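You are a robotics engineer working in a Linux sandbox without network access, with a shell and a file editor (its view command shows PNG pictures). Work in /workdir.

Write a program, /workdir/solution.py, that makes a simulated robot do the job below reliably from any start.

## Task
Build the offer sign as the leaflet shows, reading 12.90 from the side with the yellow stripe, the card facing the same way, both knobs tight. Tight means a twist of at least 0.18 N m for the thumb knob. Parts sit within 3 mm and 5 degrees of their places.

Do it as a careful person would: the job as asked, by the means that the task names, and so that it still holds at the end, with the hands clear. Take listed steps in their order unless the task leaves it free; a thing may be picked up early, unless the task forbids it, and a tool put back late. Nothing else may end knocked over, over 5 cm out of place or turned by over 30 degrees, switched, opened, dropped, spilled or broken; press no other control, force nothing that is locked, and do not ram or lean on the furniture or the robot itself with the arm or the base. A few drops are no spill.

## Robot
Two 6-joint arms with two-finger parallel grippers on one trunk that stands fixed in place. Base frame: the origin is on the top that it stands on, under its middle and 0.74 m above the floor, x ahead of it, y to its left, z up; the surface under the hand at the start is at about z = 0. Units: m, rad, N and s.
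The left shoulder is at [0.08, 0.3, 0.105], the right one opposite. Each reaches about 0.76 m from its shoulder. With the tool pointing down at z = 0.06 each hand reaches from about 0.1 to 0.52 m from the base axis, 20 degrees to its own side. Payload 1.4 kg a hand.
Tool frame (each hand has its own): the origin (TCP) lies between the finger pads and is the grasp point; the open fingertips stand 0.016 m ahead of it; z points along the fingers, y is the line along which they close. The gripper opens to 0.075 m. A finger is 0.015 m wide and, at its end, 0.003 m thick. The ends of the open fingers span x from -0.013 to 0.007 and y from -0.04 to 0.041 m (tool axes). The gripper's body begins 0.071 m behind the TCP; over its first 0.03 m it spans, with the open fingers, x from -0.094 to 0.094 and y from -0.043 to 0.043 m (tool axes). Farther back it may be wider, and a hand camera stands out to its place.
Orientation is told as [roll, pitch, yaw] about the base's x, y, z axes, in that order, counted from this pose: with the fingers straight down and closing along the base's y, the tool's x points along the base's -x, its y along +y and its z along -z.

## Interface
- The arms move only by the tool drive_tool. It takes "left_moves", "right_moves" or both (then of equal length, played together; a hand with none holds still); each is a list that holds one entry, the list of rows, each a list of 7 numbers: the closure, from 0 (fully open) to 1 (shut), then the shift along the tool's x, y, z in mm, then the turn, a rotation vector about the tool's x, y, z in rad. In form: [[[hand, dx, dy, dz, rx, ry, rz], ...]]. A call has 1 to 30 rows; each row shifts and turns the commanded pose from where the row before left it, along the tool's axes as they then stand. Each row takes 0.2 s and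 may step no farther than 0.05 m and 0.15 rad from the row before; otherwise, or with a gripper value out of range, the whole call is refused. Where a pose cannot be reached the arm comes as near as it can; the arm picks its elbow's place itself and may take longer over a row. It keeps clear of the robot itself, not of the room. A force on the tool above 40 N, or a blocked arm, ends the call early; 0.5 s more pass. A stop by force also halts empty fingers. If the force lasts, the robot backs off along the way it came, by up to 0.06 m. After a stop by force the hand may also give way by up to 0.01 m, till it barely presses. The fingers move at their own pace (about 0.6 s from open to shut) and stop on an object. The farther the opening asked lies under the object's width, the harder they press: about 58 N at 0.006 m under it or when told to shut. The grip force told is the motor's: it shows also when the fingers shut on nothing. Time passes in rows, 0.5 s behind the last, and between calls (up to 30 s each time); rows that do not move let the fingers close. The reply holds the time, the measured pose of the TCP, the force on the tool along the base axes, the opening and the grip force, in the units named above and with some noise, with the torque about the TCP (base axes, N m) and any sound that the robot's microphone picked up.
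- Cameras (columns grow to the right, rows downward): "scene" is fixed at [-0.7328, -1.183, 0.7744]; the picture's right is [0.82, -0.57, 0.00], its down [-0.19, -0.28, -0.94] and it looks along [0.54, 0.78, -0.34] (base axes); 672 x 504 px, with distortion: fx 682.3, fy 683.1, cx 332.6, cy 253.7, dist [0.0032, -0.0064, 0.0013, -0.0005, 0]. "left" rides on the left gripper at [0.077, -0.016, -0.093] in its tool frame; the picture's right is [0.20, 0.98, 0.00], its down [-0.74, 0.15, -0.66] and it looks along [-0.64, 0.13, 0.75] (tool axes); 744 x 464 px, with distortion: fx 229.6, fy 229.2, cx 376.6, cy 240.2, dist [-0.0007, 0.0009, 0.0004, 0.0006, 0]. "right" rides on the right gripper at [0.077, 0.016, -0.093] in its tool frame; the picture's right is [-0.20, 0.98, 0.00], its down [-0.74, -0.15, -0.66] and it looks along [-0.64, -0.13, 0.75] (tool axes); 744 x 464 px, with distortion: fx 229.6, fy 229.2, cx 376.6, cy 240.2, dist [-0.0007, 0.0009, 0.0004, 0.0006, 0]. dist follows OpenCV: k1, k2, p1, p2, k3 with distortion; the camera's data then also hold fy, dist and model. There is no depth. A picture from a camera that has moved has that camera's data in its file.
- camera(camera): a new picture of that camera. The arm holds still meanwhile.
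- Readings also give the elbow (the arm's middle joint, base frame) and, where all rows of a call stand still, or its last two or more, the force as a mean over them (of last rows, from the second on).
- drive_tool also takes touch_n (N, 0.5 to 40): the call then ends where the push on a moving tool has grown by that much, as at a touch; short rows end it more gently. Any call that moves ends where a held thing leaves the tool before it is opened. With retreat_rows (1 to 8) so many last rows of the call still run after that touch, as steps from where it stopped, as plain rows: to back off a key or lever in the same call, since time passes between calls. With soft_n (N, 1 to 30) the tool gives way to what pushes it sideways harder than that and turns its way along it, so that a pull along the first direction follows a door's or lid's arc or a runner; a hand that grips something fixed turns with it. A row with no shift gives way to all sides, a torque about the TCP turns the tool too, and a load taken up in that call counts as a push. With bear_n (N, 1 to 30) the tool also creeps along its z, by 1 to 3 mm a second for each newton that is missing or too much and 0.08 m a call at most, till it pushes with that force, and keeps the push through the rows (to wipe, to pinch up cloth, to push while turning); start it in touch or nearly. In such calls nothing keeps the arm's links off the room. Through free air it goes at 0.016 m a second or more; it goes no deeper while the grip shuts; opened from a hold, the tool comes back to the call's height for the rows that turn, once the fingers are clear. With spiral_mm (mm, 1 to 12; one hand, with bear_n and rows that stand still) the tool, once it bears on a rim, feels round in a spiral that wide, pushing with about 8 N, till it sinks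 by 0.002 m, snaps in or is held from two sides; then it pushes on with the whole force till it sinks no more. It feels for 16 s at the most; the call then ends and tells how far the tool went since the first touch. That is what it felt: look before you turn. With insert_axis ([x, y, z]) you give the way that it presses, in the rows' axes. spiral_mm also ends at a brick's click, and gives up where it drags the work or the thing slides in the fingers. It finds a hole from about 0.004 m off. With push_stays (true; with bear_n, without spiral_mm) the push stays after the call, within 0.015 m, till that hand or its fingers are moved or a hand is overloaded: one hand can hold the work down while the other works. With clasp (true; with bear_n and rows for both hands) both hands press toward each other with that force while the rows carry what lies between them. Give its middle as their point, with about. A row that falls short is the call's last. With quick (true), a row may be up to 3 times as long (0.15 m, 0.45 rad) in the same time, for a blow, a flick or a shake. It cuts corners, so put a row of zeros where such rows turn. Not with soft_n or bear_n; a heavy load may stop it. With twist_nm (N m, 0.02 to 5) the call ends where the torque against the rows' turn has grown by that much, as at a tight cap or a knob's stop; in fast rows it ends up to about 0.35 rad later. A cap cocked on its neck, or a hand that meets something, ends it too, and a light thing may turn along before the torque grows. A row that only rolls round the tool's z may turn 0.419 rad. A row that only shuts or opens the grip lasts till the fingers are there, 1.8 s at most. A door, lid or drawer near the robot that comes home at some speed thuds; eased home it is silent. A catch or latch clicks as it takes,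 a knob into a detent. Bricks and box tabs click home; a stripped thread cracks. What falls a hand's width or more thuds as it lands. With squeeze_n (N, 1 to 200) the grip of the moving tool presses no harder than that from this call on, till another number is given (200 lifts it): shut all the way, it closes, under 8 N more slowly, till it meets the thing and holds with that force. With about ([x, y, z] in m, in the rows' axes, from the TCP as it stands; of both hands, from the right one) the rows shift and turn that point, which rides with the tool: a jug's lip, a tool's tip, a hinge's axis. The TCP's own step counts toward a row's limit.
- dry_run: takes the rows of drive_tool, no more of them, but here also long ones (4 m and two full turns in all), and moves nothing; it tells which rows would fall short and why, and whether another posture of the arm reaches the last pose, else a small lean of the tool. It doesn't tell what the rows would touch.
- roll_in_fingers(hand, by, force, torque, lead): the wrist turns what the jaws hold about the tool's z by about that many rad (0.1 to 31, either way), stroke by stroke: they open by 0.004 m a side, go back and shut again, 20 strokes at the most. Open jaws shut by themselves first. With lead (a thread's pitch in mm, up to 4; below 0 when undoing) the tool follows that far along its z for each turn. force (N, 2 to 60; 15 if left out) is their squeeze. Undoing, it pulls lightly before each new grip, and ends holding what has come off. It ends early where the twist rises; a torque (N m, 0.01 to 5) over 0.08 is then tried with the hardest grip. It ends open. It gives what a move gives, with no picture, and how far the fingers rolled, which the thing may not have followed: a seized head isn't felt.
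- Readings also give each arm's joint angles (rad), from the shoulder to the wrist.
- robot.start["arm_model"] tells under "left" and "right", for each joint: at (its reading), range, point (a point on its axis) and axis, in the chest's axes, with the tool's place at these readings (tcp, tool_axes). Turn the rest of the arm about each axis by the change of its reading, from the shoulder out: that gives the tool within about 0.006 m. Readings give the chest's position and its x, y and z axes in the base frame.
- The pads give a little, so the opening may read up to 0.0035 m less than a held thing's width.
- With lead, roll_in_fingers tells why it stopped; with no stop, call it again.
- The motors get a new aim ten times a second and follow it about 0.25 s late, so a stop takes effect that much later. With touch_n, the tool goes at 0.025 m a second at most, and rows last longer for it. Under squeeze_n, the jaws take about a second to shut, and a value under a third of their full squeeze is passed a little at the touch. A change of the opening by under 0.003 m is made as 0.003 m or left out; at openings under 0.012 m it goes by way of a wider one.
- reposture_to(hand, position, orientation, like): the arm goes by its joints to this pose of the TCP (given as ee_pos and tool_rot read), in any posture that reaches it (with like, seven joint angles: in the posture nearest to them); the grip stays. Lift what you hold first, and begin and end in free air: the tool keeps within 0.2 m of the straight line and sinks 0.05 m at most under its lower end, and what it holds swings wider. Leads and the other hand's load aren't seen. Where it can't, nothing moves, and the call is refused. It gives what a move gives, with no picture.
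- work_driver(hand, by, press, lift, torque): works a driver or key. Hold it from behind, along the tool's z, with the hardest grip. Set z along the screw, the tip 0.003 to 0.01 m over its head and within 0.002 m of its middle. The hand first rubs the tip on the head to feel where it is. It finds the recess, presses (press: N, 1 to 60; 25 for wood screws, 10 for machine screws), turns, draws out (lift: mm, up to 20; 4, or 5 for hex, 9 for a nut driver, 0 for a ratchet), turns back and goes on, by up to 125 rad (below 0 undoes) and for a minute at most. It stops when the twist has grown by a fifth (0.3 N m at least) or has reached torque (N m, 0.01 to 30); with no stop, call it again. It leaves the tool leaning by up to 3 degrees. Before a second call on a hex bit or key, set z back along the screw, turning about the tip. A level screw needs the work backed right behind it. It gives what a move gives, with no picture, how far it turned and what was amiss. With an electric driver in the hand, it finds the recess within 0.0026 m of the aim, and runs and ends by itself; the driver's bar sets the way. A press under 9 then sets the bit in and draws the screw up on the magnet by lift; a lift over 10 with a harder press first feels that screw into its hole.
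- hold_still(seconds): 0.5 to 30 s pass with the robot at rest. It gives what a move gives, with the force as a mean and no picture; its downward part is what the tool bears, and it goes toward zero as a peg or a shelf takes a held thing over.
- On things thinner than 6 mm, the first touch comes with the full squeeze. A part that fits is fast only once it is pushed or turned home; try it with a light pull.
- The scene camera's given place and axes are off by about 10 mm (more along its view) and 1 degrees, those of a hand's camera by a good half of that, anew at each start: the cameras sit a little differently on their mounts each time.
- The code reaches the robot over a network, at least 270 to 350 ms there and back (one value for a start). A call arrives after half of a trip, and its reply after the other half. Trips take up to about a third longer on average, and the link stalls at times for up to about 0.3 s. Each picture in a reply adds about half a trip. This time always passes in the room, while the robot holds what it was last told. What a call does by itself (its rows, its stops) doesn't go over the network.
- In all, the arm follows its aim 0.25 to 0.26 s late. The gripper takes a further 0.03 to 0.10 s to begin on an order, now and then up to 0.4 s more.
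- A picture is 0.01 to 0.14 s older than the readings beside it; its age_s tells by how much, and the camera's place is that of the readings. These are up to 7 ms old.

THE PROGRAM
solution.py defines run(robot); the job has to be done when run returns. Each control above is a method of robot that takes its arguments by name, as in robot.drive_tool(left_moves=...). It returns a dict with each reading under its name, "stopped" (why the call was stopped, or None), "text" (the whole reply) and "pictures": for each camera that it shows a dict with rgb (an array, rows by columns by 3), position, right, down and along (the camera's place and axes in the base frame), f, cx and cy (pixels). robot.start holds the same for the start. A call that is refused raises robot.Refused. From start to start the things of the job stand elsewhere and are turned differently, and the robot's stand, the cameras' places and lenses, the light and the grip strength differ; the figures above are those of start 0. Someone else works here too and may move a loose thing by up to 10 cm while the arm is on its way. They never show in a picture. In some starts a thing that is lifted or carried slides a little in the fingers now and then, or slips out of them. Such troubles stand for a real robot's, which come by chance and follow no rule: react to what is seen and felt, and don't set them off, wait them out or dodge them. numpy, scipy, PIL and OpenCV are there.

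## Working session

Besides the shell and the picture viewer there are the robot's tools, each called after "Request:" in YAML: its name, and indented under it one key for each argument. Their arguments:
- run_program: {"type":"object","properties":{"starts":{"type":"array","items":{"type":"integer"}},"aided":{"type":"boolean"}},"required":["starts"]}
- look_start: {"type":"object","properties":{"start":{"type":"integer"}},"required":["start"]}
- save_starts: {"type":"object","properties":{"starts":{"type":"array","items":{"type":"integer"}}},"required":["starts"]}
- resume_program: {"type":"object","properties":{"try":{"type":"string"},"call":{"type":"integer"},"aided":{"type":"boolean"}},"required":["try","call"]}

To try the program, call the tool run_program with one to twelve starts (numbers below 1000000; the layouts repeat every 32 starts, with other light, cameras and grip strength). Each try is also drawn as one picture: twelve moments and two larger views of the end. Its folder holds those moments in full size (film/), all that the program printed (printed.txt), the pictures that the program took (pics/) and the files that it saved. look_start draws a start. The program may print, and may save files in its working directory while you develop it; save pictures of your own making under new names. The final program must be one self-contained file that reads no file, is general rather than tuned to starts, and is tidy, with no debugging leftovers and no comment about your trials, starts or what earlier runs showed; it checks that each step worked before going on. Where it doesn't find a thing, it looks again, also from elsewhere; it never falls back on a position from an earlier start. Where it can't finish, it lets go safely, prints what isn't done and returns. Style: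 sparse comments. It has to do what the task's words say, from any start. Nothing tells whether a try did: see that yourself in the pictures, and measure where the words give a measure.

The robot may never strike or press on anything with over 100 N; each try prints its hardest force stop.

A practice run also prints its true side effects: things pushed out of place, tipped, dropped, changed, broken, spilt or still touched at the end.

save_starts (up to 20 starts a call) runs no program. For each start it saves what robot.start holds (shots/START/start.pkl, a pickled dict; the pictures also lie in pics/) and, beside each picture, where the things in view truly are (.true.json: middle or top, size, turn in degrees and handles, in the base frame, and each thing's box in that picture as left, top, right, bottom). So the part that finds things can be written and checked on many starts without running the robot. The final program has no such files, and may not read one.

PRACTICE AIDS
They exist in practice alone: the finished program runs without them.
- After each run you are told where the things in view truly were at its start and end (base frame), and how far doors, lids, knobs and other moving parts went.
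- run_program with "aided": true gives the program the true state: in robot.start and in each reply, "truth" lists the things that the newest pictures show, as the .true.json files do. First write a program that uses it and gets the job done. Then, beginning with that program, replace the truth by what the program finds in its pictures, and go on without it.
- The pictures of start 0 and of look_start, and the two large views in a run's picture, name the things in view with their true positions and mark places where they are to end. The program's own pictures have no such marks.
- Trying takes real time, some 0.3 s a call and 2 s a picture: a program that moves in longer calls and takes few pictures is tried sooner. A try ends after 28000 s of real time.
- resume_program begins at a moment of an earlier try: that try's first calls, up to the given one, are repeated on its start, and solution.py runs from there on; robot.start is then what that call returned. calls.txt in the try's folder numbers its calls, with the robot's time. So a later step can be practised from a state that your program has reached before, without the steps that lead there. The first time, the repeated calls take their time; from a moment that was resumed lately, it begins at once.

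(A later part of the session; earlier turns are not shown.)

```bash
cd /workdir; cat src/d_picture.py src/e_belief.py src/f_track.py
```

```text
# ---------------------------------------------------------------- pictures

class Picture:
    """One picture of a hand's camera, with the arm's state when it was taken."""

    def __init__(self, arm, arms, shot):
        self.arm, self.q, self.way, self.gap = arm, arm.q.copy(), arm.way.copy(), arm.gap
        self.rgb = np.asarray(shot["rgb"])
        self.focal = np.array([shot["f"], shot.get("fy", shot["f"])])
        self.centre = np.array([shot["cx"], shot["cy"]])
        self.dist = shot.get("dist", [0] * 5)
        balls = [np.column_stack(other.balls(other.q, other.gap)) for other in arms]
        self.balls = np.vstack([b[-LIMB_BALLS:] if other is arm else b for b, other in zip(balls, arms)])
        self.last = np.array(self.rgb.shape[1::-1]) - 1

    def tool(self):
        return self.arm.tool(self.q, self.way)

    def pose(self):
        return self.tool() @ self.arm.lens()

    def pixels(self, seen):
        """Where points, given in the camera's axes, show; those behind it fall far outside."""
        ahead = np.maximum(seen[..., 2], 1e-3)
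        x, y = np.clip(seen[..., 0] / ahead, -4, 4), np.clip(seen[..., 1] / ahead, -4, 4)
        k1, k2, p1, p2 = self.dist[:4]
        r2 = np.minimum(x * x + y * y, 5)
        swell = 1 + k1 * r2 + k2 * r2 * r2
        u = x * swell + 2 * p1 * x * y + p2 * (r2 + 2 * x * x)
        v = y * swell + 2 * p2 * x * y + p1 * (r2 + 2 * y * y)
        return np.stack([np.where(seen[..., 2] > 0.01, u, 9), v], -1) * self.focal + self.centre

    def lookup(self, image, u):
        whole = np.clip(u + 0.5, 0, self.last).astype(int)
        return image[whole[..., 1], whole[..., 0]]

    def sample(self, u):
        return cv2.remap(self.rgb.astype(np.float32), u.astype(np.float32), None, cv2.INTER_LINEAR)

    def free_of_hand(self, gap):
        """1 where the camera sees past its own hand, 0 there and along the picture's border."""
        free = np.zeros(self.rgb.shape[:2], np.uint8)
        free[3:-3, 3:-3] = 1
        levels = [0.016, -0.012, -0.042, -0.053, -0.072]
        pieces = [[(x, k * (gap / 2 + t), z) for z in pair for x in (finger_back(z), 0.007)
                   for t in (0, finger_thickness(z) + 0.001)]
                  for pair in zip(levels, levels[1:]) for k in (-1, 1)]
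        pieces.append(grid([-0.07, 0.008], [-0.046, 0.046], [-0.069, -0.125]))
        pieces.append(grid([-0.03, 0.008], self.arm.side * (gap / 2 + np.array([-0.036, 0.026])), [-0.0625, -0.072]))
        for piece in pieces:
            outline = self.pixels(apply(inv(self.arm.lens()), piece))
            cv2.fillConvexPoly(free, cv2.convexHull(np.round(outline).astype(np.int32)), 0)
        return cv2.erode(free, np.ones((7, 7), np.uint8))

    @cached_property
    def free(self):
        return self.free_of_hand(self.gap)

    def on_plane(self, u, height):
        """Where the rays through pixels meet a level plane; NaN where they run upward."""
        camera = self.pose()
        rays = np.c_[(u - self.centre) / self.focal, np.ones(len(u))] @ axes(camera).T
        return pos(camera) + rays * (height - camera[2, 3]) / np.where(rays[:, 2:] < -0.02, rays[:, 2:], np.nan)

    def balanced(self):
        """The picture in multiples of the table's colour."""
        u = grid(range(8, self.last[0], 12), range(8, self.last[1], 12))
        free = self.lookup(self.free, u) > 0
        near = free & (norm(self.on_plane(u, 0)[:, :2] - [0.2, self.pose()[1, 3]]) < 0.4)
        samples = self.lookup(self.rgb, u[near if near.sum() > 60 else free]).astype(float)
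        grey = samples.std(1) < 0.2 * samples.mean(1)
        table = np.median(samples[grey] if grey.sum() > 20 else samples, 0)
        return ((self.rgb + 3.0) / (table + 3)).astype(np.float32)

    @cached_property
    def colours(self):
        """How much each pixel is of each colour, in 40ths. Dark and white only count against their surroundings."""
        r, g, b = cv2.split(cv2.GaussianBlur(self.balanced(), (0, 0), 0.6))
        light, rich = np.log((r + g + b) / 3), 1 - b / np.maximum(r, g)
        hue = (g - b) / np.maximum(r - b, 0.02)
        vivid = ramp(rich, 0.22, 0.36)
        yellow = vivid * ramp(hue, 0.6, 0.7) * ramp(hue, 1.4, 1.1)
        red = vivid * ramp(hue, 0.33, 0.22)
        printed = vivid * cv2.morphologyEx(yellow, cv2.MORPH_CLOSE, np.ones((11, 11), np.uint8))
        maps = {DARK: (1 - vivid) * np.clip(-light / 0.35, -1.5, 2.5) - vivid,
                WHITE: (1 - vivid) * np.clip(light / 0.3 + np.minimum(rich, 0.15) / 0.12, -1.5, 3) - vivid,
                RED: red * (1 - printed),
                YELLOW: printed,
                GREEN: vivid * ramp(hue, 1.4, 2),
                WOOD: vivid * ramp(hue, 0.22, 0.33) * ramp(hue, 0.7, 0.6),
                METAL: (1 - vivid) * np.minimum(abs(light - cv2.blur(light, (41, 41))) / 0.15, 2)}
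        return np.stack([np.round(40 * maps[colour]).astype(np.int8) for colour in sorted(maps)])

    def tint(self, colour, u):
        return self.lookup(self.colours[colour], u) * np.float32(1 / 40)

    @cached_property
    def window(self):
        """The part of the picture to aim things at."""
        return cv2.erode(self.free_of_hand(FULL_GAP), np.ones((25, 25), np.uint8))
# ---------------------------------------------------------------- what is where

ON_TABLE = np.array([6, 6, 0.2, 2, 2, 80]) * 1e-3
FOUND = np.array([2, 2, 0.2, 2, 2, 50]) * 1e-3
STANDING = np.array([1.5, 1.5, 0.3, 10, 10, 20]) * 1e-3


class Thing:
    """A part with its pose: in the tool's frame while an arm holds it, else in the room's.

    slack spans the jumps that it may make unseen, by sliding in the fingers or by being pushed.
    """

    def __init__(self, name, shape, slots):
        self.name, self.shape, self.slots = name, shape, slots
        self.T, self.arm, self.slack = None, None, None

    def pose(self):
        return self.arm.tool() @ self.T if self.arm else self.T

    def scatter(self, spread, pivot=None):
        """The covariance of a shift, and of a turn about pivot, by so much."""
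        moves = twists(np.eye(3), np.zeros(3) if pivot is None else pivot - pos(self.T)) * spread
        return moves @ moves.T

    def boxes(self, T=None):
        T = self.pose() if T is None else T
        return [(T @ frame(box[:3]), box[3:]) for box in self.shape.boxes]


class Belief:
    """One Kalman filter over both arms' calibration and the poses of all things."""

    def __init__(self):
        self.arms = [Arm("left", 0), Arm("right", CAL_MEAN.size)]
        self.things = []
        self.cov = np.diag(np.tile(CAL_SPREAD.ravel(), 2) ** 2)

    def known(self):
        return [thing for thing in self.things if thing.T is not None]

    def add(self, name, shape):
        thing = Thing(name, shape, len(self.cov) + np.arange(6))
        self.things.append(thing)
        self.cov = np.pad(self.cov, (0, 6))
        return thing

    def put(self, thing, T, spread=ON_TABLE, arm=None, pivot=None):
        thing.T, thing.arm, thing.slack = T, arm, None
        self.cov[thing.slots] = self.cov[:, thing.slots] = 0
        self.loosen(thing, thing.scatter(spread, pivot))

    def loosen(self, thing, cov):
        self.cov[np.ix_(thing.slots, thing.slots)] += cov

    def pin(self, thing):
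        """Take a thing's pose as exact, so that all else is counted from it."""
        self.correct(np.eye(len(self.cov))[thing.slots], 1e10 * np.eye(6), np.zeros(6))

    def wander(self, arm, q):
        """What the calibration does not explain fades as the arm moves on."""
        keep = 0.97 * np.exp(-abs(q - arm.seen_at).sum() / 0.6)
        slots = arm.slots[DRIFT]
        arm.cal[DRIFT] *= keep
        self.cov[slots] *= keep
        self.cov[:, slots] *= keep
        self.cov[slots, slots] += (1 - keep ** 2) * CAL_SPREAD[DRIFT] ** 2
        arm.seen_at = q.copy()

    def tool_twists(self, arm, q, way):
        J = np.zeros((6, len(self.cov)))
        J[:, arm.slots[:MOUNT]] = arm.jacobian(q, way)[:, None] * arm.terms(q, way)
        J[:, arm.slots[MOUNT]] = twists(np.eye(3), pos(arm.mount()))
        return J

    def seen_from(self, picture, thing):
        """How the filter's state moves a thing against a picture's camera."""
        J = -self.tool_twists(picture.arm, picture.q, picture.way)
        J[:, picture.arm.slots[LENS]] = -twists(axes(picture.tool()), pos(picture.pose()))
        place = pos(thing.pose())
        if thing.arm:
            J += self.tool_twists(thing.arm, thing.arm.q, thing.arm.way)
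        J[:, thing.slots] = twists(axes(thing.arm.tool()) if thing.arm else np.eye(3), place)
        return twists(np.eye(3), -place) @ J

    def shift(self, change):
        for arm in self.arms:
            arm.cal += change[arm.slots]
        for thing in self.known():
            thing.T = nudged(thing.T, change[thing.slots])

    def correct(self, J, information, pull):
        """Take in a measurement of J @ state, given as information and information @ value."""
        cross = self.cov @ J.T
        gain = cross @ np.linalg.inv(np.eye(6) + information @ J @ cross)
        self.cov -= gain @ information @ cross.T
        self.cov = (self.cov + self.cov.T) / 2
        self.shift(gain @ pull)
# ---------------------------------------------------------------- matching shapes to pictures

def block(x, y, z):
    low, high = np.array([x, y, z], float).T
    return frame((low + high) / 2), (high - low) / 2


FIXTURES = [block((-0.052, 0.052), (-0.052, 0.052), (0, 0.1)), block((-0.25, 0.03), (-0.03, 0.03), (0.1, 0.8))]
for y in (0.3, -0.3):
    FIXTURES += [block((0.02, 0.1), (y - 0.04, y + 0.04), (0, 0.15)),
                 block((0.02, 0.097), (y - 0.102, y + 0.102), (0, 0.002))]


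def behind(eye, points, boxes, pad):
    """Which points are hidden from the eye by boxes."""
    if not boxes:
        return np.zeros(len(points), bool)
    back, half = inv(np.array([T for T, _ in boxes])), np.array([h for _, h in boxes])[:, None] + pad
    start = apply(back, eye)[:, None]
    rays = apply(back, points) - start + 1e-12
    cuts = np.sort([(half - start) / rays, (-half - start) / rays], 0)
    return (np.maximum(cuts[0].max(-1), 0) < np.minimum(cuts[1].min(-1), 1)).any(0)


def behind_balls(eye, points, balls):
    rays = points - eye
    along = np.clip((balls[:, :3] - eye) @ rays.T / norm(rays) ** 2, 0, 1)
    return (norm(along[..., None] * rays - (balls[:, None, :3] - eye)) < balls[:, 3:] + 0.003).any(0)


def in_sight(picture, points, boxes):
    camera = picture.pose()
    shown = picture.lookup(picture.free, picture.pixels(apply(inv(camera), points))) > 0
    shown[shown] = ~(behind(pos(camera), points[shown], boxes, 0.001)
                     | behind_balls(pos(camera), points[shown], picture.balls))
    return shown


def colour_match(picture, shape, poses, open_view):
    """For each pose: how well the shape's colour fills its outline and ends there, and how much of it shows."""
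    M = inv(picture.pose()) @ poses
    eye = pos(inv(M))

    def facing(spots, first):
        return eye @ spots[:, first:first + 3].T - (spots[:, :3] * spots[:, first:first + 3]).sum(1)

    def sample(spots, weights, colour):
        u = picture.pixels(apply(M, spots[:, :3]))
        shown = weights * picture.lookup(open_view, u)
        share = shown.sum(1) / (weights.sum(1) + 1e-9)
        return picture.tint(colour, u), shown / (shown.sum(1, keepdims=True) + 1e-9), share

    skin, halo = shape.skin, shape.halo
    inner, inner_weights, shown = sample(skin, np.maximum(facing(skin, 3), 0) * skin[:, 6], shape.colour)
    outer, outer_weights, around = sample(halo, (facing(halo, 3) * facing(halo, 6) < 0) * halo[:, 9], shape.colour)
    high, low = (inner * inner_weights).sum(1, keepdims=True), (outer * outer_weights).sum(1, keepdims=True)
    level, step = (high + low) / 2, np.maximum(high - low, 0.1) / 3
    fits = ((ramp(inner, level - step, level + step) * inner_weights).sum(1)
            - (ramp(outer, level - step, level + step) * outer_weights).sum(1)) * ramp(high - low, 0, 0.7)[:, 0]
    if shape.badge:
        colour, spots = shape.badge
        values, weights, share = sample(spots, np.ones_like(facing(spots, 3)), colour)
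        share *= ramp(facing(spots, 3)[:, 0] / norm(eye), 0.1, 0.3) / 2
        fits += share * ((np.clip(values, 0, 1) * weights).sum(1) - fits)
    return fits, np.minimum(shown, 1.5 * around)


def climb(score, poses, step, rounds=(1, 0.6, 0.35, 0.2), keep=10):
    """Random search: the best poses are scattered again and again, by less each time."""
    for shrink in rounds:
        best = poses[np.argsort(-score(poses))[:keep]]
        noise = shrink * RNG.normal(size=(24, len(best), 6)) @ step.T
        poses = np.concatenate([best, nudged(best, noise).reshape(-1, 4, 4)])
    scores = score(poses)
    return poses[scores.argmax()], scores.max()


def root(cov):
    values, vectors = np.linalg.eigh(cov)
    return vectors * np.sqrt(np.maximum(values, 1e-14))


Fit = namedtuple("Fit", "T information pull support")


class Outline:
    """Points along those edges of a shape that a picture should show."""

    def __init__(self, picture, shape, T, boxes):
        self.picture, self.camera = picture, picture.pose()
        edges, eye = shape.edges, apply(inv(T), pos(self.camera))
        a, b = edges[:, :3], edges[:, 3:6]
        view = unit(eye - (a + b) / 2)
        facing = np.array([(view * edges[:, 6:9]).sum(1), (view * edges[:, 9:12]).sum(1)])
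        visible = np.where(edges[:, 12] > 0, facing.prod(0) < 0, facing.max(0) > 0.12)
        if shape.colour == DARK:
            visible &= np.maximum(apply(T, a)[:, 2], apply(T, b)[:, 2]) > 0.002
        span = norm(np.cross(view, b - a)) / norm(eye - (a + b) / 2) * picture.focal[0]
        counts = visible * np.clip(np.round(span / 4 + 0.2), 0, 30).astype(int)
        self.edge = np.repeat(np.arange(len(edges)), counts)
        t = (np.arange(counts.sum()) - np.repeat(counts.cumsum() - counts, counts) + 0.5) / counts[self.edge]
        self.points, self.along = a[self.edge] + t[:, None] * (b - a)[self.edge], unit(b - a)[self.edge]
        total = len(t)
        own = [(T @ frame(box[:3]), box[3:]) for box in shape.boxes]
        places = apply(T, self.points)
        kept = in_sight(picture, places, boxes) & ~behind(pos(self.camera), places, own, -0.0004)
        self.points, self.along, self.edge = self.points[kept], self.along[kept], self.edge[kept]
        self.shown = kept.sum() / max(total, 1)

    def project(self, T):
        """Pixels, steps across the edges there, and by how many steps a nudge of T moves them."""
        M = inv(self.camera) @ T
        seen = apply(M, self.points)
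        u = self.picture.pixels(seen)
        normals = unit(self.picture.pixels(seen + 1e-4 * self.along @ axes(M).T) - u) @ [[0, 1], [-1, 0]]
        scaled = normals * self.picture.focal / seen[:, 2:]
        pull = np.c_[scaled, -(scaled * seen[:, :2]).sum(1) / seen[:, 2]] @ axes(self.camera).T
        stride = np.maximum(0.0006 * self.picture.focal[0] / seen[:, 2:], 1)
        return u, normals * stride, np.c_[pull, np.cross(self.points @ axes(T).T, pull)] / stride

    def contrast(self, u, normals, reach):
        """The strength of edges across each point, at offsets of half a step."""
        offsets = np.arange(-2 * reach - 2, 2 * reach + 3) / 2
        beside = np.vstack([u + side * normals @ [[0, -1], [1, 0]] for side in (-1, 0, 1)])
        where = beside[:, None] + offsets[:, None] * np.tile(normals, (3, 1))[:, None]
        lines = self.picture.sample(where).reshape(3, len(u), -1, 3).mean(0)
        return offsets[2:-2], norm(lines[:, 4:] - lines[:, :-4]) / np.sqrt(lines[:, 2:-2].mean(2) + 15)

    def nearest_edges(self, u, normals, reach):
        offsets, strength = self.contrast(u, normals, reach)
        left, middle, right = strength[:, :-2], strength[:, 1:-1], strength[:, 2:]
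        merit = ((middle >= left) & (middle > right) & (middle > 0.9)) * np.minimum(middle, 5)
        rows, k = np.arange(len(u)), (merit * np.exp(-(offsets[1:-1] / reach) ** 2)).argmax(1)
        a, b, c = left[rows, k], middle[rows, k], right[rows, k]
        shift = np.clip(0.25 * (a - c) / np.minimum(a - 2 * b + c, -1e-6), -0.25, 0.25)
        return offsets[k + 1] + shift, np.minimum(merit[rows, k] / 3, 1)

    def refine(self, T, prior, cov):
        """Fit the edges from T on. Gives the pose, what the edges tell about prior, and their support."""
        crowd = np.bincount(self.edge)[self.edge]
        precision = np.linalg.inv(cov + 1e-12 * np.eye(6))
        for reach in (3, 2, 2):
            u, normals, J = self.project(T)
            offsets, strength = self.nearest_edges(u, normals, reach)
            start, step = between(prior, T), np.zeros(6)
            for _ in range(4):
                misses = offsets - J @ step
                weights = strength / (1 + (misses / (0.3 * reach)) ** 2) ** 2 / (0.3 ** 2 + crowd * 0.15 ** 2)
                information, pull = J.T * weights @ J, J.T @ (weights * (offsets + J @ start))
                step = np.linalg.solve(information + precision, pull) - start
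            T = nudged(T, step)
        ray = pos(T) - pos(self.camera)
        floor = block_diag(0.00012 ** 2 * np.eye(3) + 0.003 ** 2 * np.outer(ray, ray),
                           0.004 ** 2 * np.eye(3) - 0.0037 ** 2 * np.outer(unit(ray), unit(ray)))
        blur = np.linalg.inv(np.eye(6) + information @ floor)
        return Fit(T, blur @ information, blur @ pull, ((strength > 0) & (abs(misses) < 0.8)).mean())


def edge_search(outlines, T, cov):
    """The pose within cov whose edges lie best on those of the outlines' pictures."""
    views = [outline.project(T) for outline in outlines]
    moves = np.vstack([J for _, _, J in views]) @ root(cov)
    spread = norm(moves).max()
    if spread < 0.8:
        return T
    reach = int(min(3 * spread + 2, 24))
    strength = np.vstack([outline.contrast(u, normals, reach)[1] for outline, (u, normals, _) in zip(outlines, views)])
    strength = np.minimum(strength / 4, 1) ** 0.7
    best, rows = np.zeros((1, 6)), np.arange(len(moves))
    for shrink in (1, 0.5, 0.25, 0.12):
        table = cv2.GaussianBlur(strength, (0, 0), 1 + 0.5 * spread * shrink, sigmaY=0.01)
        trials = best[RNG.integers(len(best), size=700)] + shrink * RNG.normal(size=(700, 6))
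        trials[:len(best)] = best
        columns = np.clip(2 * (trials @ moves.T + reach) + 0.5, 0, 4 * reach).astype(int)
        best = trials[np.argsort(0.002 * norm(trials) ** 2 - table[rows, columns].mean(1))[:12]]
    return nudged(T, root(cov) @ best[0])
```

```bash
cd /workdir; cat src/g_sight.py src/h_plan.py
```

```text
# ---------------------------------------------------------------- finding things

class Sight(Belief):
    """Finds things in pictures and feeds what it measures to the filter."""

    def boxes(self, skip=()):
        return FIXTURES + [box for thing in self.known() if thing not in skip for box in thing.boxes()]

    def open_view(self, picture, skip=()):
        """1 where neither the robot nor a known thing is in the picture."""
        view, back = picture.free.copy(), inv(picture.pose())
        for T, half in self.boxes(skip):
            corners = apply(back @ T, grid([-1, 1], [-1, 1], [-1, 1]) * (half + 0.001))
            if corners[:, 2].min() > 0.02:
                cv2.fillConvexPoly(view, cv2.convexHull(picture.pixels(corners).round().astype(np.int32)), 0)
        for centre, radius in zip(apply(back, picture.balls[:, :3]), picture.balls[:, 3]):
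            if centre[2] > 0.06:
                size = radius * picture.focal[0] * norm(centre) / centre[2] ** 2
                cv2.circle(view, picture.pixels(centre).round().astype(int).tolist(), int(size) + 1, 0, -1)
        return view

    def fit(self, picture, thing, cov, tries=2):
        """The best fit of a thing within cov of where it is expected; None if it is hidden."""
        prior, boxes = thing.pose(), self.boxes([thing])
        outline = Outline(picture, thing.shape, prior, boxes)
        if len(outline.points) < 10 or outline.shown < 0.2:
            return None
        fits, moves = [outline.refine(edge_search([outline], prior, cov), prior, cov)], outline.project(prior)[2]
        if norm(moves @ root(cov)).max() < 5 or thing.shape.colour == METAL:
            return fits[0]
        view, precision = self.open_view(picture, [thing]), np.linalg.inv(cov + 1e-12 * np.eye(6))
        near = np.linalg.inv(precision + moves.T @ moves / len(moves) / 2.5 ** 2)

        def score(poses):
            match, shown = colour_match(picture, thing.shape, poses, view)
            steps = between(prior, poses)
            return match * ramp(shown, 0, 0.4) - 0.004 * (steps @ precision * steps).sum(1)

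        for _ in range(tries):
            scatter = RNG.normal(size=(600, 6)) * RNG.uniform(0, 1.3, (600, 1)) @ root(cov).T
            T = climb(score, nudged(prior, scatter), root(cov), (0.4, 0.25, 0.15, 0.1, 0.06))[0]
            outline = Outline(picture, thing.shape, T, boxes)
            if len(outline.points) >= 10 and outline.shown >= 0.2:
                fits.append(outline.refine(edge_search([outline], T, near), prior, cov))
        return max(fits, key=lambda fit: fit.support)

    def track(self, picture, thing, need=0.55):
        """Measure a thing where it is expected. Gives the share of its edges found, None if it is hidden."""
        J = self.seen_from(picture, thing)
        cov = J @ self.cov @ J.T
        fit = self.fit(picture, thing, cov)
        if fit is None:
            return None
        surprise = fit.pull @ np.linalg.pinv(fit.information + fit.information @ cov @ fit.information, 1e-9) @ fit.pull
        support = fit.support * (surprise < 40)
        if thing.slack is not None and support < 0.7:
            jump = self.fit(picture, thing, cov + J[:, thing.slots] @ thing.slack @ J[:, thing.slots].T)
            if jump.support > max(fit.support + 0.15 * (support > 0), need + 0.07):
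                self.loosen(thing, thing.slack)
                fit, support = jump, jump.support
        if support >= need:
            self.correct(J, fit.information, fit.pull)
        return support

    def take_in(self, picture, things=None):
        self.wander(picture.arm, picture.q)
        things = sorted(things or self.known(), key=lambda thing: thing.slack is not None)
        return {thing: self.track(picture, thing) for thing in things}

    def learn_lens(self, picture):
        """Find where the camera sits from a picture of the open fingers against a blurred room."""
        arm, fingers = picture.arm, self.add("fingers", open_fingers(picture.arm.side))
        self.put(fingers, np.eye(4), np.zeros(6), arm)
        picture.free = np.ones_like(picture.free)
        guesses = np.outer(np.arange(-0.036, 0.05, 0.005), np.r_[arm.lens()[:3, 2], 0, 0, 0])

        def support(guess, need=np.inf):
            arm.cal[LENS] = guess
            return self.track(picture, fingers, need=need) or 0

        shares = np.convolve([support(guess) for guess in guesses], [0.5, 1, 0.5], "same")
        tries = itertools.product((0.85, 0.75, 0.65), range(4), guesses[np.argsort(-shares)[:3]])
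        found = any(support(guess, need) >= need for need, _, guess in tries)
        self.things.remove(fingers)
        if not found:
            raise Failure(f"the {arm.name} camera does not show its fingers")

    def from_above(self, shape, pictures, views, height, centre, radius, cell):
        """The shape's colour on a level plane, as all pictures show it together."""
        steps = np.arange(-radius, radius, cell)
        points = np.stack(np.broadcast_arrays(centre[0] + steps[:, None], centre[1] + steps, height), -1)
        total, weights = np.zeros((2, len(steps), len(steps)), np.float32)
        for picture, view in zip(pictures, views):
            seen = apply(inv(picture.pose()), points)
            u = picture.pixels(seen)
            weight = picture.lookup(view, u) / norm(seen) ** 3
            total += weight * picture.tint(shape.colour, u)
            weights += weight
        return points, total / (weights + 0.5), (weights > 0).astype(np.float32)

    def polish(self, shape, poses, pictures, views):
        """The pose near the given ones that the pictures' colours bear out best, and its score."""
        merit = [colour_match(picture, shape, poses, view)[1].mean()
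                 / norm(pos(picture.pose()) - pos(poses).mean(0)) for picture, view in zip(pictures, views)]
        chosen = np.argsort(merit)[::-1][:5]

        def score(poses):
            fits, shown = np.moveaxis([colour_match(pictures[k], shape, poses, views[k]) for k in chosen], 1, 0)
            return (fits * shown).sum(0) / (shown.sum(0) + 0.15)

        step = np.diag([0.005, 0.005, 0, 0, 0, min(0.008 / shape.size.max(), 0.2)])
        return climb(score, poses, step, (1.5, 1, 0.5, 0.3), keep=6)

    def hunt(self, shape, pictures, allowed, centre, radius, turns=UPRIGHT, tries=6):
        """Poses on the table at which the pictures show a shape, with their scores."""
        views, cell, seeds = [self.open_view(picture) for picture in pictures], 0.004, []
        for rest in shape.resting(turns):
            size = abs(axes(rest)) @ shape.size
            points, plan, covered = self.from_above(shape, pictures, views, 0.7 * size[2], centre, radius, cell)
            yaws = np.arange(0, np.pi, 0.09 if size.max() > 0.1 else 0.4)
            responses = np.array([footprint_response(plan, covered, size, yaw, cell) for yaw in yaws])
            best = responses.max(0) * allowed(points)
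            peaks = np.argwhere((best > 0.1) & (best == cv2.dilate(best, np.ones((9, 9), np.uint8))))
            seeds += [(best[i, j], frame(points[i, j] * [1, 1, 0], rot(2, yaws[responses[:, i, j].argmax()])) @ rest)
                      for i, j in peaks]
        spins = rot(2, np.arange(0, 2 * np.pi, np.pi if shape.size.max() > 0.1 else np.pi / 8))
        return [self.polish(shape, frame(pos(seed), spins @ axes(seed)), pictures, views)
                for _, seed in sorted(seeds, key=lambda seed: -seed[0])[:tries]]

    def nearest_views(self, T, pictures, count):
        """The pictures that show a place from nearest."""
        def merit(picture):
            return in_sight(picture, apply(T, 0.01 * np.eye(3)), FIXTURES).mean() / norm(pos(picture.pose()) - pos(T))
        return sorted(pictures, key=merit, reverse=True)[:count]

    def sharpen(self, shape, T, pictures):
        """The pose on the table near T at which the edges fit several pictures at once."""
        for spread in (0.007, 0.0025):
            outlines = [Outline(picture, shape, T, self.boxes()) for picture in self.nearest_views(T, pictures, 6)]
            outlines = [outline for outline in outlines if len(outline.points) >= 10]
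            if outlines:
                T = edge_search(outlines, T, np.diag([spread, spread, 0, 0, 0, min(spread / shape.size.max(), 0.1)]) ** 2)
        return T

    def support(self, thing, T, pictures, spread=FOUND):
        """The share of a thing's edges that the pictures would show if it stood at T."""
        self.put(thing, T, spread)
        shares = [self.track(picture, thing, need=np.inf) for picture in self.nearest_views(T, pictures, 4)]
        thing.T = None
        return np.mean([share for share in shares if share is not None] or 0)

    def settle_on(self, thing, T, pictures, spread=FOUND):
        self.put(thing, T, spread)
        for picture in self.nearest_views(T, pictures, 6):
            self.take_in(picture, [thing])

    def find_base(self, picture):
        """The base by its yellow stripe, in one picture of a camera whose place is only roughly known."""
        count, labels = cv2.connectedComponents(((picture.colours[YELLOW] > 20) * picture.free).astype(np.uint8))
        best = None, 0
        for label in range(1, count):
            spots = picture.on_plane(np.argwhere(labels == label)[:, ::-1], 0.015)[:, :2]
            if len(spots) < 80 or not np.isfinite(spots).all() or spots[:, 0].mean() > 0.47:
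                continue
            middle = spots.mean(0)
            spread, directions = np.linalg.eigh(np.cov(spots.T))
            width, length = np.sqrt(12 * spread)
            if 0.09 < length < 0.15 and 0.01 < width < 0.026:
                yaws = np.arctan2(*directions[::-1, 1]) + np.array([0, np.pi])
                poses = frame(np.r_[middle, 0], rot(2, yaws)) @ frame((0, 0.035, 0.018))
                hit = climb(lambda T: np.prod(colour_match(picture, BASE, T, picture.free), 0), poses,
                            np.diag([0.005, 0.005, 0.008, 0.03, 0.03, 0.04]), (1, 1, 0.6, 0.35, 0.2))
                if hit[1] > best[1] and abs(wrap(yaw_of(hit[0]) + QUARTER)) < 1.4:
                    best = hit
        return best


def footprint_response(plan, covered, size, yaw, cell):
    """How much a rectangle at each place of a plan stands out from the strip around it."""
    half = int(norm(size[:2]) / 2 / cell) + 5
    steps = np.arange(-half, half + 1) * cell
    local = abs(np.stack(np.broadcast_arrays(steps[:, None], steps), -1) @ rot(2, yaw)[:2, :2])
    outside = (local - size[:2] / 2).max(-1)
    means = []
    for region in (outside < 0, (outside > 0.004) & (outside < 0.014)):
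        kernel = (region / region.sum()).astype(np.float32)
        share = cv2.filter2D(covered, -1, kernel)
        means.append(cv2.filter2D(plan, -1, kernel) / np.maximum(share, 0.05))
    return (means[0] - means[1]) * ramp(share, 0.2, 0.6)


class Calibration:
    """Sightings of the base, each fitted by itself, from which both arms are worked out at once."""

    def __init__(self, sight, base):
        self.sight, self.base, self.sightings = sight, base, []
        self.prior, self.moved = sight.cov.copy(), np.zeros(len(sight.cov))

    def add(self, picture):
        J = self.sight.seen_from(picture, self.base)
        fits = [self.sight.fit(picture, self.base, J @ cov @ J.T, 3) for cov in (self.prior, self.sight.cov)]
        fit = max(filter(None, fits), key=lambda fit: fit.support, default=None)
        if fit is None or fit.support < 0.5:
            return False
        camera = twists(axes(picture.pose()), np.zeros(3))
        noise = np.linalg.inv(camera.T @ fit.information @ camera + 10 * np.eye(6))
        self.sightings.append((picture, inv(picture.pose()) @ fit.T, noise))
        return picture in self.solve()

    def solve(self):
        """Least squares, leaving out sightings that the others contradict. Gives the pictures kept."""
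        kept, rounds = list(self.sightings), 0
        drift = np.concatenate([arm.slots[DRIFT] for arm in self.sight.arms])
        while rounds < 3:
            H = np.array([self.sight.seen_from(picture, self.base) for picture, _, _ in kept])
            cameras = [twists(axes(picture.pose()), np.zeros(3)) for picture, _, _ in kept]
            noises = [camera @ noise @ camera.T + J * self.prior[drift, drift] @ J.T
                      for camera, (_, _, noise), J in zip(cameras, kept, H[..., drift])]
            H[..., drift] = 0
            H = np.vstack(H)
            misses = np.concatenate([between(self.base.T, picture.pose() @ T) for picture, T, _ in kept])
            precision = np.linalg.inv(H @ self.prior @ H.T + block_diag(*noises))
            pulls = precision @ (misses + H @ self.moved)
            self.sight.shift(self.prior @ H.T @ pulls - self.moved)
            self.moved, rounds = self.prior @ H.T @ pulls, rounds + 1
            oddness = [pulls[k] @ np.linalg.solve(precision[np.ix_(k, k)], pulls[k])
                       for k in np.arange(len(H)).reshape(-1, 6)]
            if rounds > 1 and max(oddness) > 35 and len(kept) > 1:
                del kept[np.argmax(oddness)]
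                rounds = 1
        self.sight.cov = self.prior - self.prior @ H.T @ precision @ H @ self.prior
        return [picture for picture, _, _ in kept]
# ---------------------------------------------------------------- keeping clear

# The walls and the neighbouring kit, and what is assumed until the table has been looked over,
# all in the frame of the sign's base.
SURROUNDINGS = [block((-2, 2), (0.48, 1.5), (-0.1, 1)), block((-2, -0.87), (-1, 1), (-0.1, 1)),
                block((0.585, 1.6), (-0.08, 0.5), (-0.1, 0.08)), block((0.75, 1.6), (0.2, 0.5), (-0.1, 0.27))]
UNSEEN = [block((-0.8, 0.8), (-0.12, 0.5), (-0.1, 0.165)), block((-0.3, 0.8), (0.26, 0.5), (-0.1, 0.26))]
LEVERS = np.array([0.4, 0.4, 0.35, 0.22, 0.2, 0.13])
LOW_THINGS = block((-1, 1), (-1, 1), (-0.1, 0.045))
ROOMY = 0.035
PARK = np.array([1.0, -0.45, 1.4, 1.3, 0, 0])


def mirrored(arm, q):
    """A posture of the left arm, as this arm takes it."""
    return q * [arm.side, 1, 1, 1, arm.side, arm.side]


def gaps_to_boxes(centres, radii, boxes):
    """How far each ball stays from all boxes, up to ROOMY."""
    points, radii = centres.reshape(-1, 3), np.broadcast_to(radii, centres.shape[:-1]).ravel()
    order, gaps = np.argsort(points[:, 2] - radii), np.full(len(points), ROOMY)
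    points, radii = points[order], radii[order]
    lowest, reach = points[:, 2] - radii - ROOMY, radii.max() + ROOMY
    low, high = points.min(0) - reach, points.max(0) + reach
    for T, half in boxes:
        extent = abs(axes(T)) @ half
        if (pos(T) + extent > low).all() and (pos(T) - extent < high).all():
            n = np.searchsorted(lowest, T[2, 3] + extent[2])
            outside = abs((points[:n] - pos(T)) @ axes(T)) - half
            depth = np.minimum(np.maximum(np.maximum(outside[:, 0], outside[:, 1]), outside[:, 2]), 0)
            gaps[:n] = np.minimum(gaps[:n], norm(np.maximum(outside, 0)) + depth - radii[:n])
    return gaps[np.argsort(order)].reshape(centres.shape[:-1])


def gaps_to_balls(centres, radii, others, other_radii):
    square = ((centres ** 2).sum(-1)[..., None] + (others ** 2).sum(-1)[..., None, :]
              - 2 * centres @ others.swapaxes(-1, -2))
    return (np.sqrt(np.maximum(square, 0)) - other_radii).min(-1) - radii


def posture_pool(arm):
    """Random postures in which the hand is ahead of the robot and points downward."""
    pool = []
    for q in RNG.uniform([-2, -0.9, 0.5, -1.2, -1.3, -1.95], [2, 1.6, 2.7, 1.47, 1.3, 1.95], (25, 10000, 6)):
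        tool = shifted(chain(q)[2], arm.home)
        pool.append(q[(tool[:, 2, 3] > 0.06) & (tool[:, 2, 3] < 0.42) & (tool[:, 2, 2] < -0.2) & (tool[:, 0, 3] > 0)])
    return np.vstack(pool)[:25000]


class Planner(Sight):
    """Works out postures and paths that keep the arms clear of everything known."""

    def __init__(self):
        super().__init__()
        self.base = self.add("base", BASE)
        self.unseen = UNSEEN
        self.pools = {arm: posture_pool(arm) for arm in self.arms}
        self.windows = {}

    def other(self, arm):
        return self.arms[arm is self.arms[0]]

    def obstacles(self, skip=()):
        if self.base.T is None:
            return list(FIXTURES)
        return self.boxes(skip) + [(self.base.T @ T, half) for T, half in SURROUNDINGS + self.unseen]

    def clearance(self, arm, q, gap, boxes, load=None, working=False, alone=False):
        """The narrowest gap for each posture; load is a carried thing's points in the tool's frame.

        At work the fingers' gaps count for more than they are. Alone, the other arm is taken to be parked.
        """
        if not len(q):
            return np.zeros(0)
        centres, radii = arm.balls(q, gap)
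        fingers = 2 * len(FINGER)
        radii = radii + np.r_[np.zeros(fingers + len(PALM)), np.full(LIMB_BALLS, 0.006)]
        upper, upper_radii = centres[:, -LIMB_BALLS:][:, :4], radii[-LIMB_BALLS:][:4]
        hand = np.arange(len(radii) - LIMB_BALLS)
        if load is not None:
            centres = np.concatenate([apply(arm.tool(q), load), centres], 1)
            radii, hand = np.r_[np.zeros(len(load)), radii], np.arange(len(hand) + len(load))
        rest = np.r_[hand, len(hand) + np.arange(2, LIMB_BALLS)]
        around, below = gaps_to_boxes(centres[:, rest], radii[rest], boxes), centres[:, rest, 2] - radii[rest]
        if working:
            around[:, :fingers] *= 2.2
            below[:, :fingers] *= 6
        gaps = np.minimum(np.minimum(around, below).min(1),
                          gaps_to_balls(centres[:, hand[::3]], radii[hand[::3]], upper, upper_radii).min(1))
        other = self.other(arm)
        balls, sizes = other.balls(mirrored(other, PARK) if alone else other.q, other.gap)
        near = ((centres > balls.min(0) - 0.14) & (centres < balls.max(0) + 0.14)).all(-1).any(1)
        if near.any():
            kept = np.r_[0:fingers:4, fingers:len(sizes)]
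            balls, sizes = balls[kept], sizes[kept]
            if other.held and not alone:
                carried = apply(other.tool(), self.load_of(other))[::2]
                balls, sizes = np.vstack([balls, carried]), np.r_[sizes, np.zeros(len(carried))]
            gaps[near] = np.minimum(gaps[near], gaps_to_balls(centres[near], radii, balls, sizes).min(1) - 0.015)
        return gaps

    def load_of(self, arm):
        return apply(arm.held.T, arm.held.shape.rim) if arm.held else None

    def route(self, arm, goal):
        """Corners of a joint path from the arm's posture to goal, found by growing a tree from either end."""
        boxes, load, ends = self.obstacles([arm.held]), self.load_of(arm), np.array([arm.goal, goal])
        levers = LEVERS + (0 if load is None else norm(load).max() / 2)
        clear = partial(self.clearance, arm, gap=max(arm.gap, FULL_GAP * (1 - arm.closure)), boxes=boxes, load=load)
        if not within_limits(goal, 0):
            raise Trouble(f"out of the {arm.name} arm's reach")
        if clear(ends, boxes=[LOW_THINGS]).min() > 0.014:
            boxes.append(LOW_THINGS)
        room = clear(ends)

        def lengths(a, b):
            return norm((a[:, None] - b) * levers)

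        def free_share(a, b):
            counts = (norm((b - a) * levers) / 0.012).astype(int) + 2
            which = np.repeat(np.arange(len(b)), counts)
            t = np.concatenate([np.arange(1, count + 1) / count for count in counts])
            q = b[which] + (1 - t[:, None]) * (a - b)[which]
            blocked = clear(q) < np.minimum((room + 0.15 * lengths(q, ends)).min(1) - 0.002, margin)
            shares = np.ones(len(b))
            np.minimum.at(shares, which[blocked], (t - 1 / counts[which])[blocked])
            return shares

        def straightened(path):
            path, corners = np.array(path), []
            while len(path) > 1:
                path = path[1 + max(np.flatnonzero(free_share(path[0], path[1:]) == 1), default=0):]
                corners.append(path[0])
            return corners

        trees = [[[end]] for end in ends]
        for attempt in range(200):
            margin, side = np.interp(attempt, [8, 70], [0.028, 0.012]), attempt % 2
            nodes, others = (np.array([path[-1] for path in trees[k]]) for k in (side, 1 - side))
            gaps = lengths(nodes[-30:], others)
            k = gaps.min(1).argsort()[:6]
            pairs = np.c_[k + len(nodes) - len(gaps), gaps.argmin(1)[k]]
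            for a, b in pairs[free_share(nodes[pairs[:, 0]], others[pairs[:, 1]]) == 1][:1]:
                return straightened((trees[side][a] + trees[1 - side][b][::-1])[::1 - 2 * side])
            origins = nodes[RNG.integers(len(nodes), size=24)]
            tools, steps = arm.tool(origins[:8]), RNG.uniform(0, 0.08, (2, 8, 1))
            targets = np.vstack([arm.solve(shifted(tools, steps[0] * EZ - steps[1] * tools[:, :3, 2])),
                                 origins[8:] + 0.35 * RNG.normal(size=(16, 6)), RNG.choice(self.pools[arm], 6),
                                 mirrored(arm, PARK)])
            targets = targets[within_limits(targets)]
            gaps = lengths(targets, nodes)
            parents = gaps.argmin(1)
            steps = (targets - nodes[parents]) * np.minimum(0.15 / (gaps.min(1) + 1e-6), 1)[:, None]
            shares = free_share(nodes[parents], nodes[parents] + steps)
            trees[side] += [trees[side][k] + [nodes[k] + share * step]
                            for k, share, step in zip(parents, shares, steps) if share > 0.3]
        raise Trouble(f"no free way for the {arm.name} arm")

    def viewpoint(self, arm, points, merit, skip=(), taboo=()):
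        """The posture from which the arm's camera sees points best, and its worth; taboo are further boxes.

        merit turns what shows (postures by points) and the rays from the points to the camera into a worth.
        """
        pool, picture = RNG.permutation(self.pools[arm])[:2500000 // len(points)], self.windows[arm]

        def view(q):
            cameras = arm.tool(q) @ arm.lens()
            shown = picture.lookup(picture.window, picture.pixels(apply(inv(cameras), points)))
            return shown, pos(cameras)[:, None] - points, q

        def worth(shown, rays, q):
            return merit(shown, rays, q) - 0.06 * norm((q - arm.goal) * LEVERS)

        pool = pool[np.argsort(-np.concatenate([worth(*view(q)) for q in np.array_split(pool, 16)]))]
        boxes, load, free = self.obstacles([arm.held]) + list(taboo), self.load_of(arm), []
        for q in np.array_split(pool[:3000], 15):
            if len(free) < 60:
                free += list(q[self.clearance(arm, q, FULL_GAP, boxes, load) > 0.03])
        if not free:
            return arm.goal, -np.inf
        shown, rays, q = view(np.array(free[:80]))
        boxes, other = self.boxes([*skip, arm.held]), self.other(arm)
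        own, sizes = arm.balls(q, FULL_GAP)
        for row, eye, centres in zip(shown, rays[:, 0] + points[0], own):
            balls = np.vstack([np.c_[centres, sizes][-LIMB_BALLS:], np.column_stack(other.balls(other.q, other.gap))])
            row *= ~(behind(eye, points, boxes, 0.001) | behind_balls(eye, points, balls))
        worths = worth(shown, rays, q)
        return q[worths.argmax()], worths.max()
```

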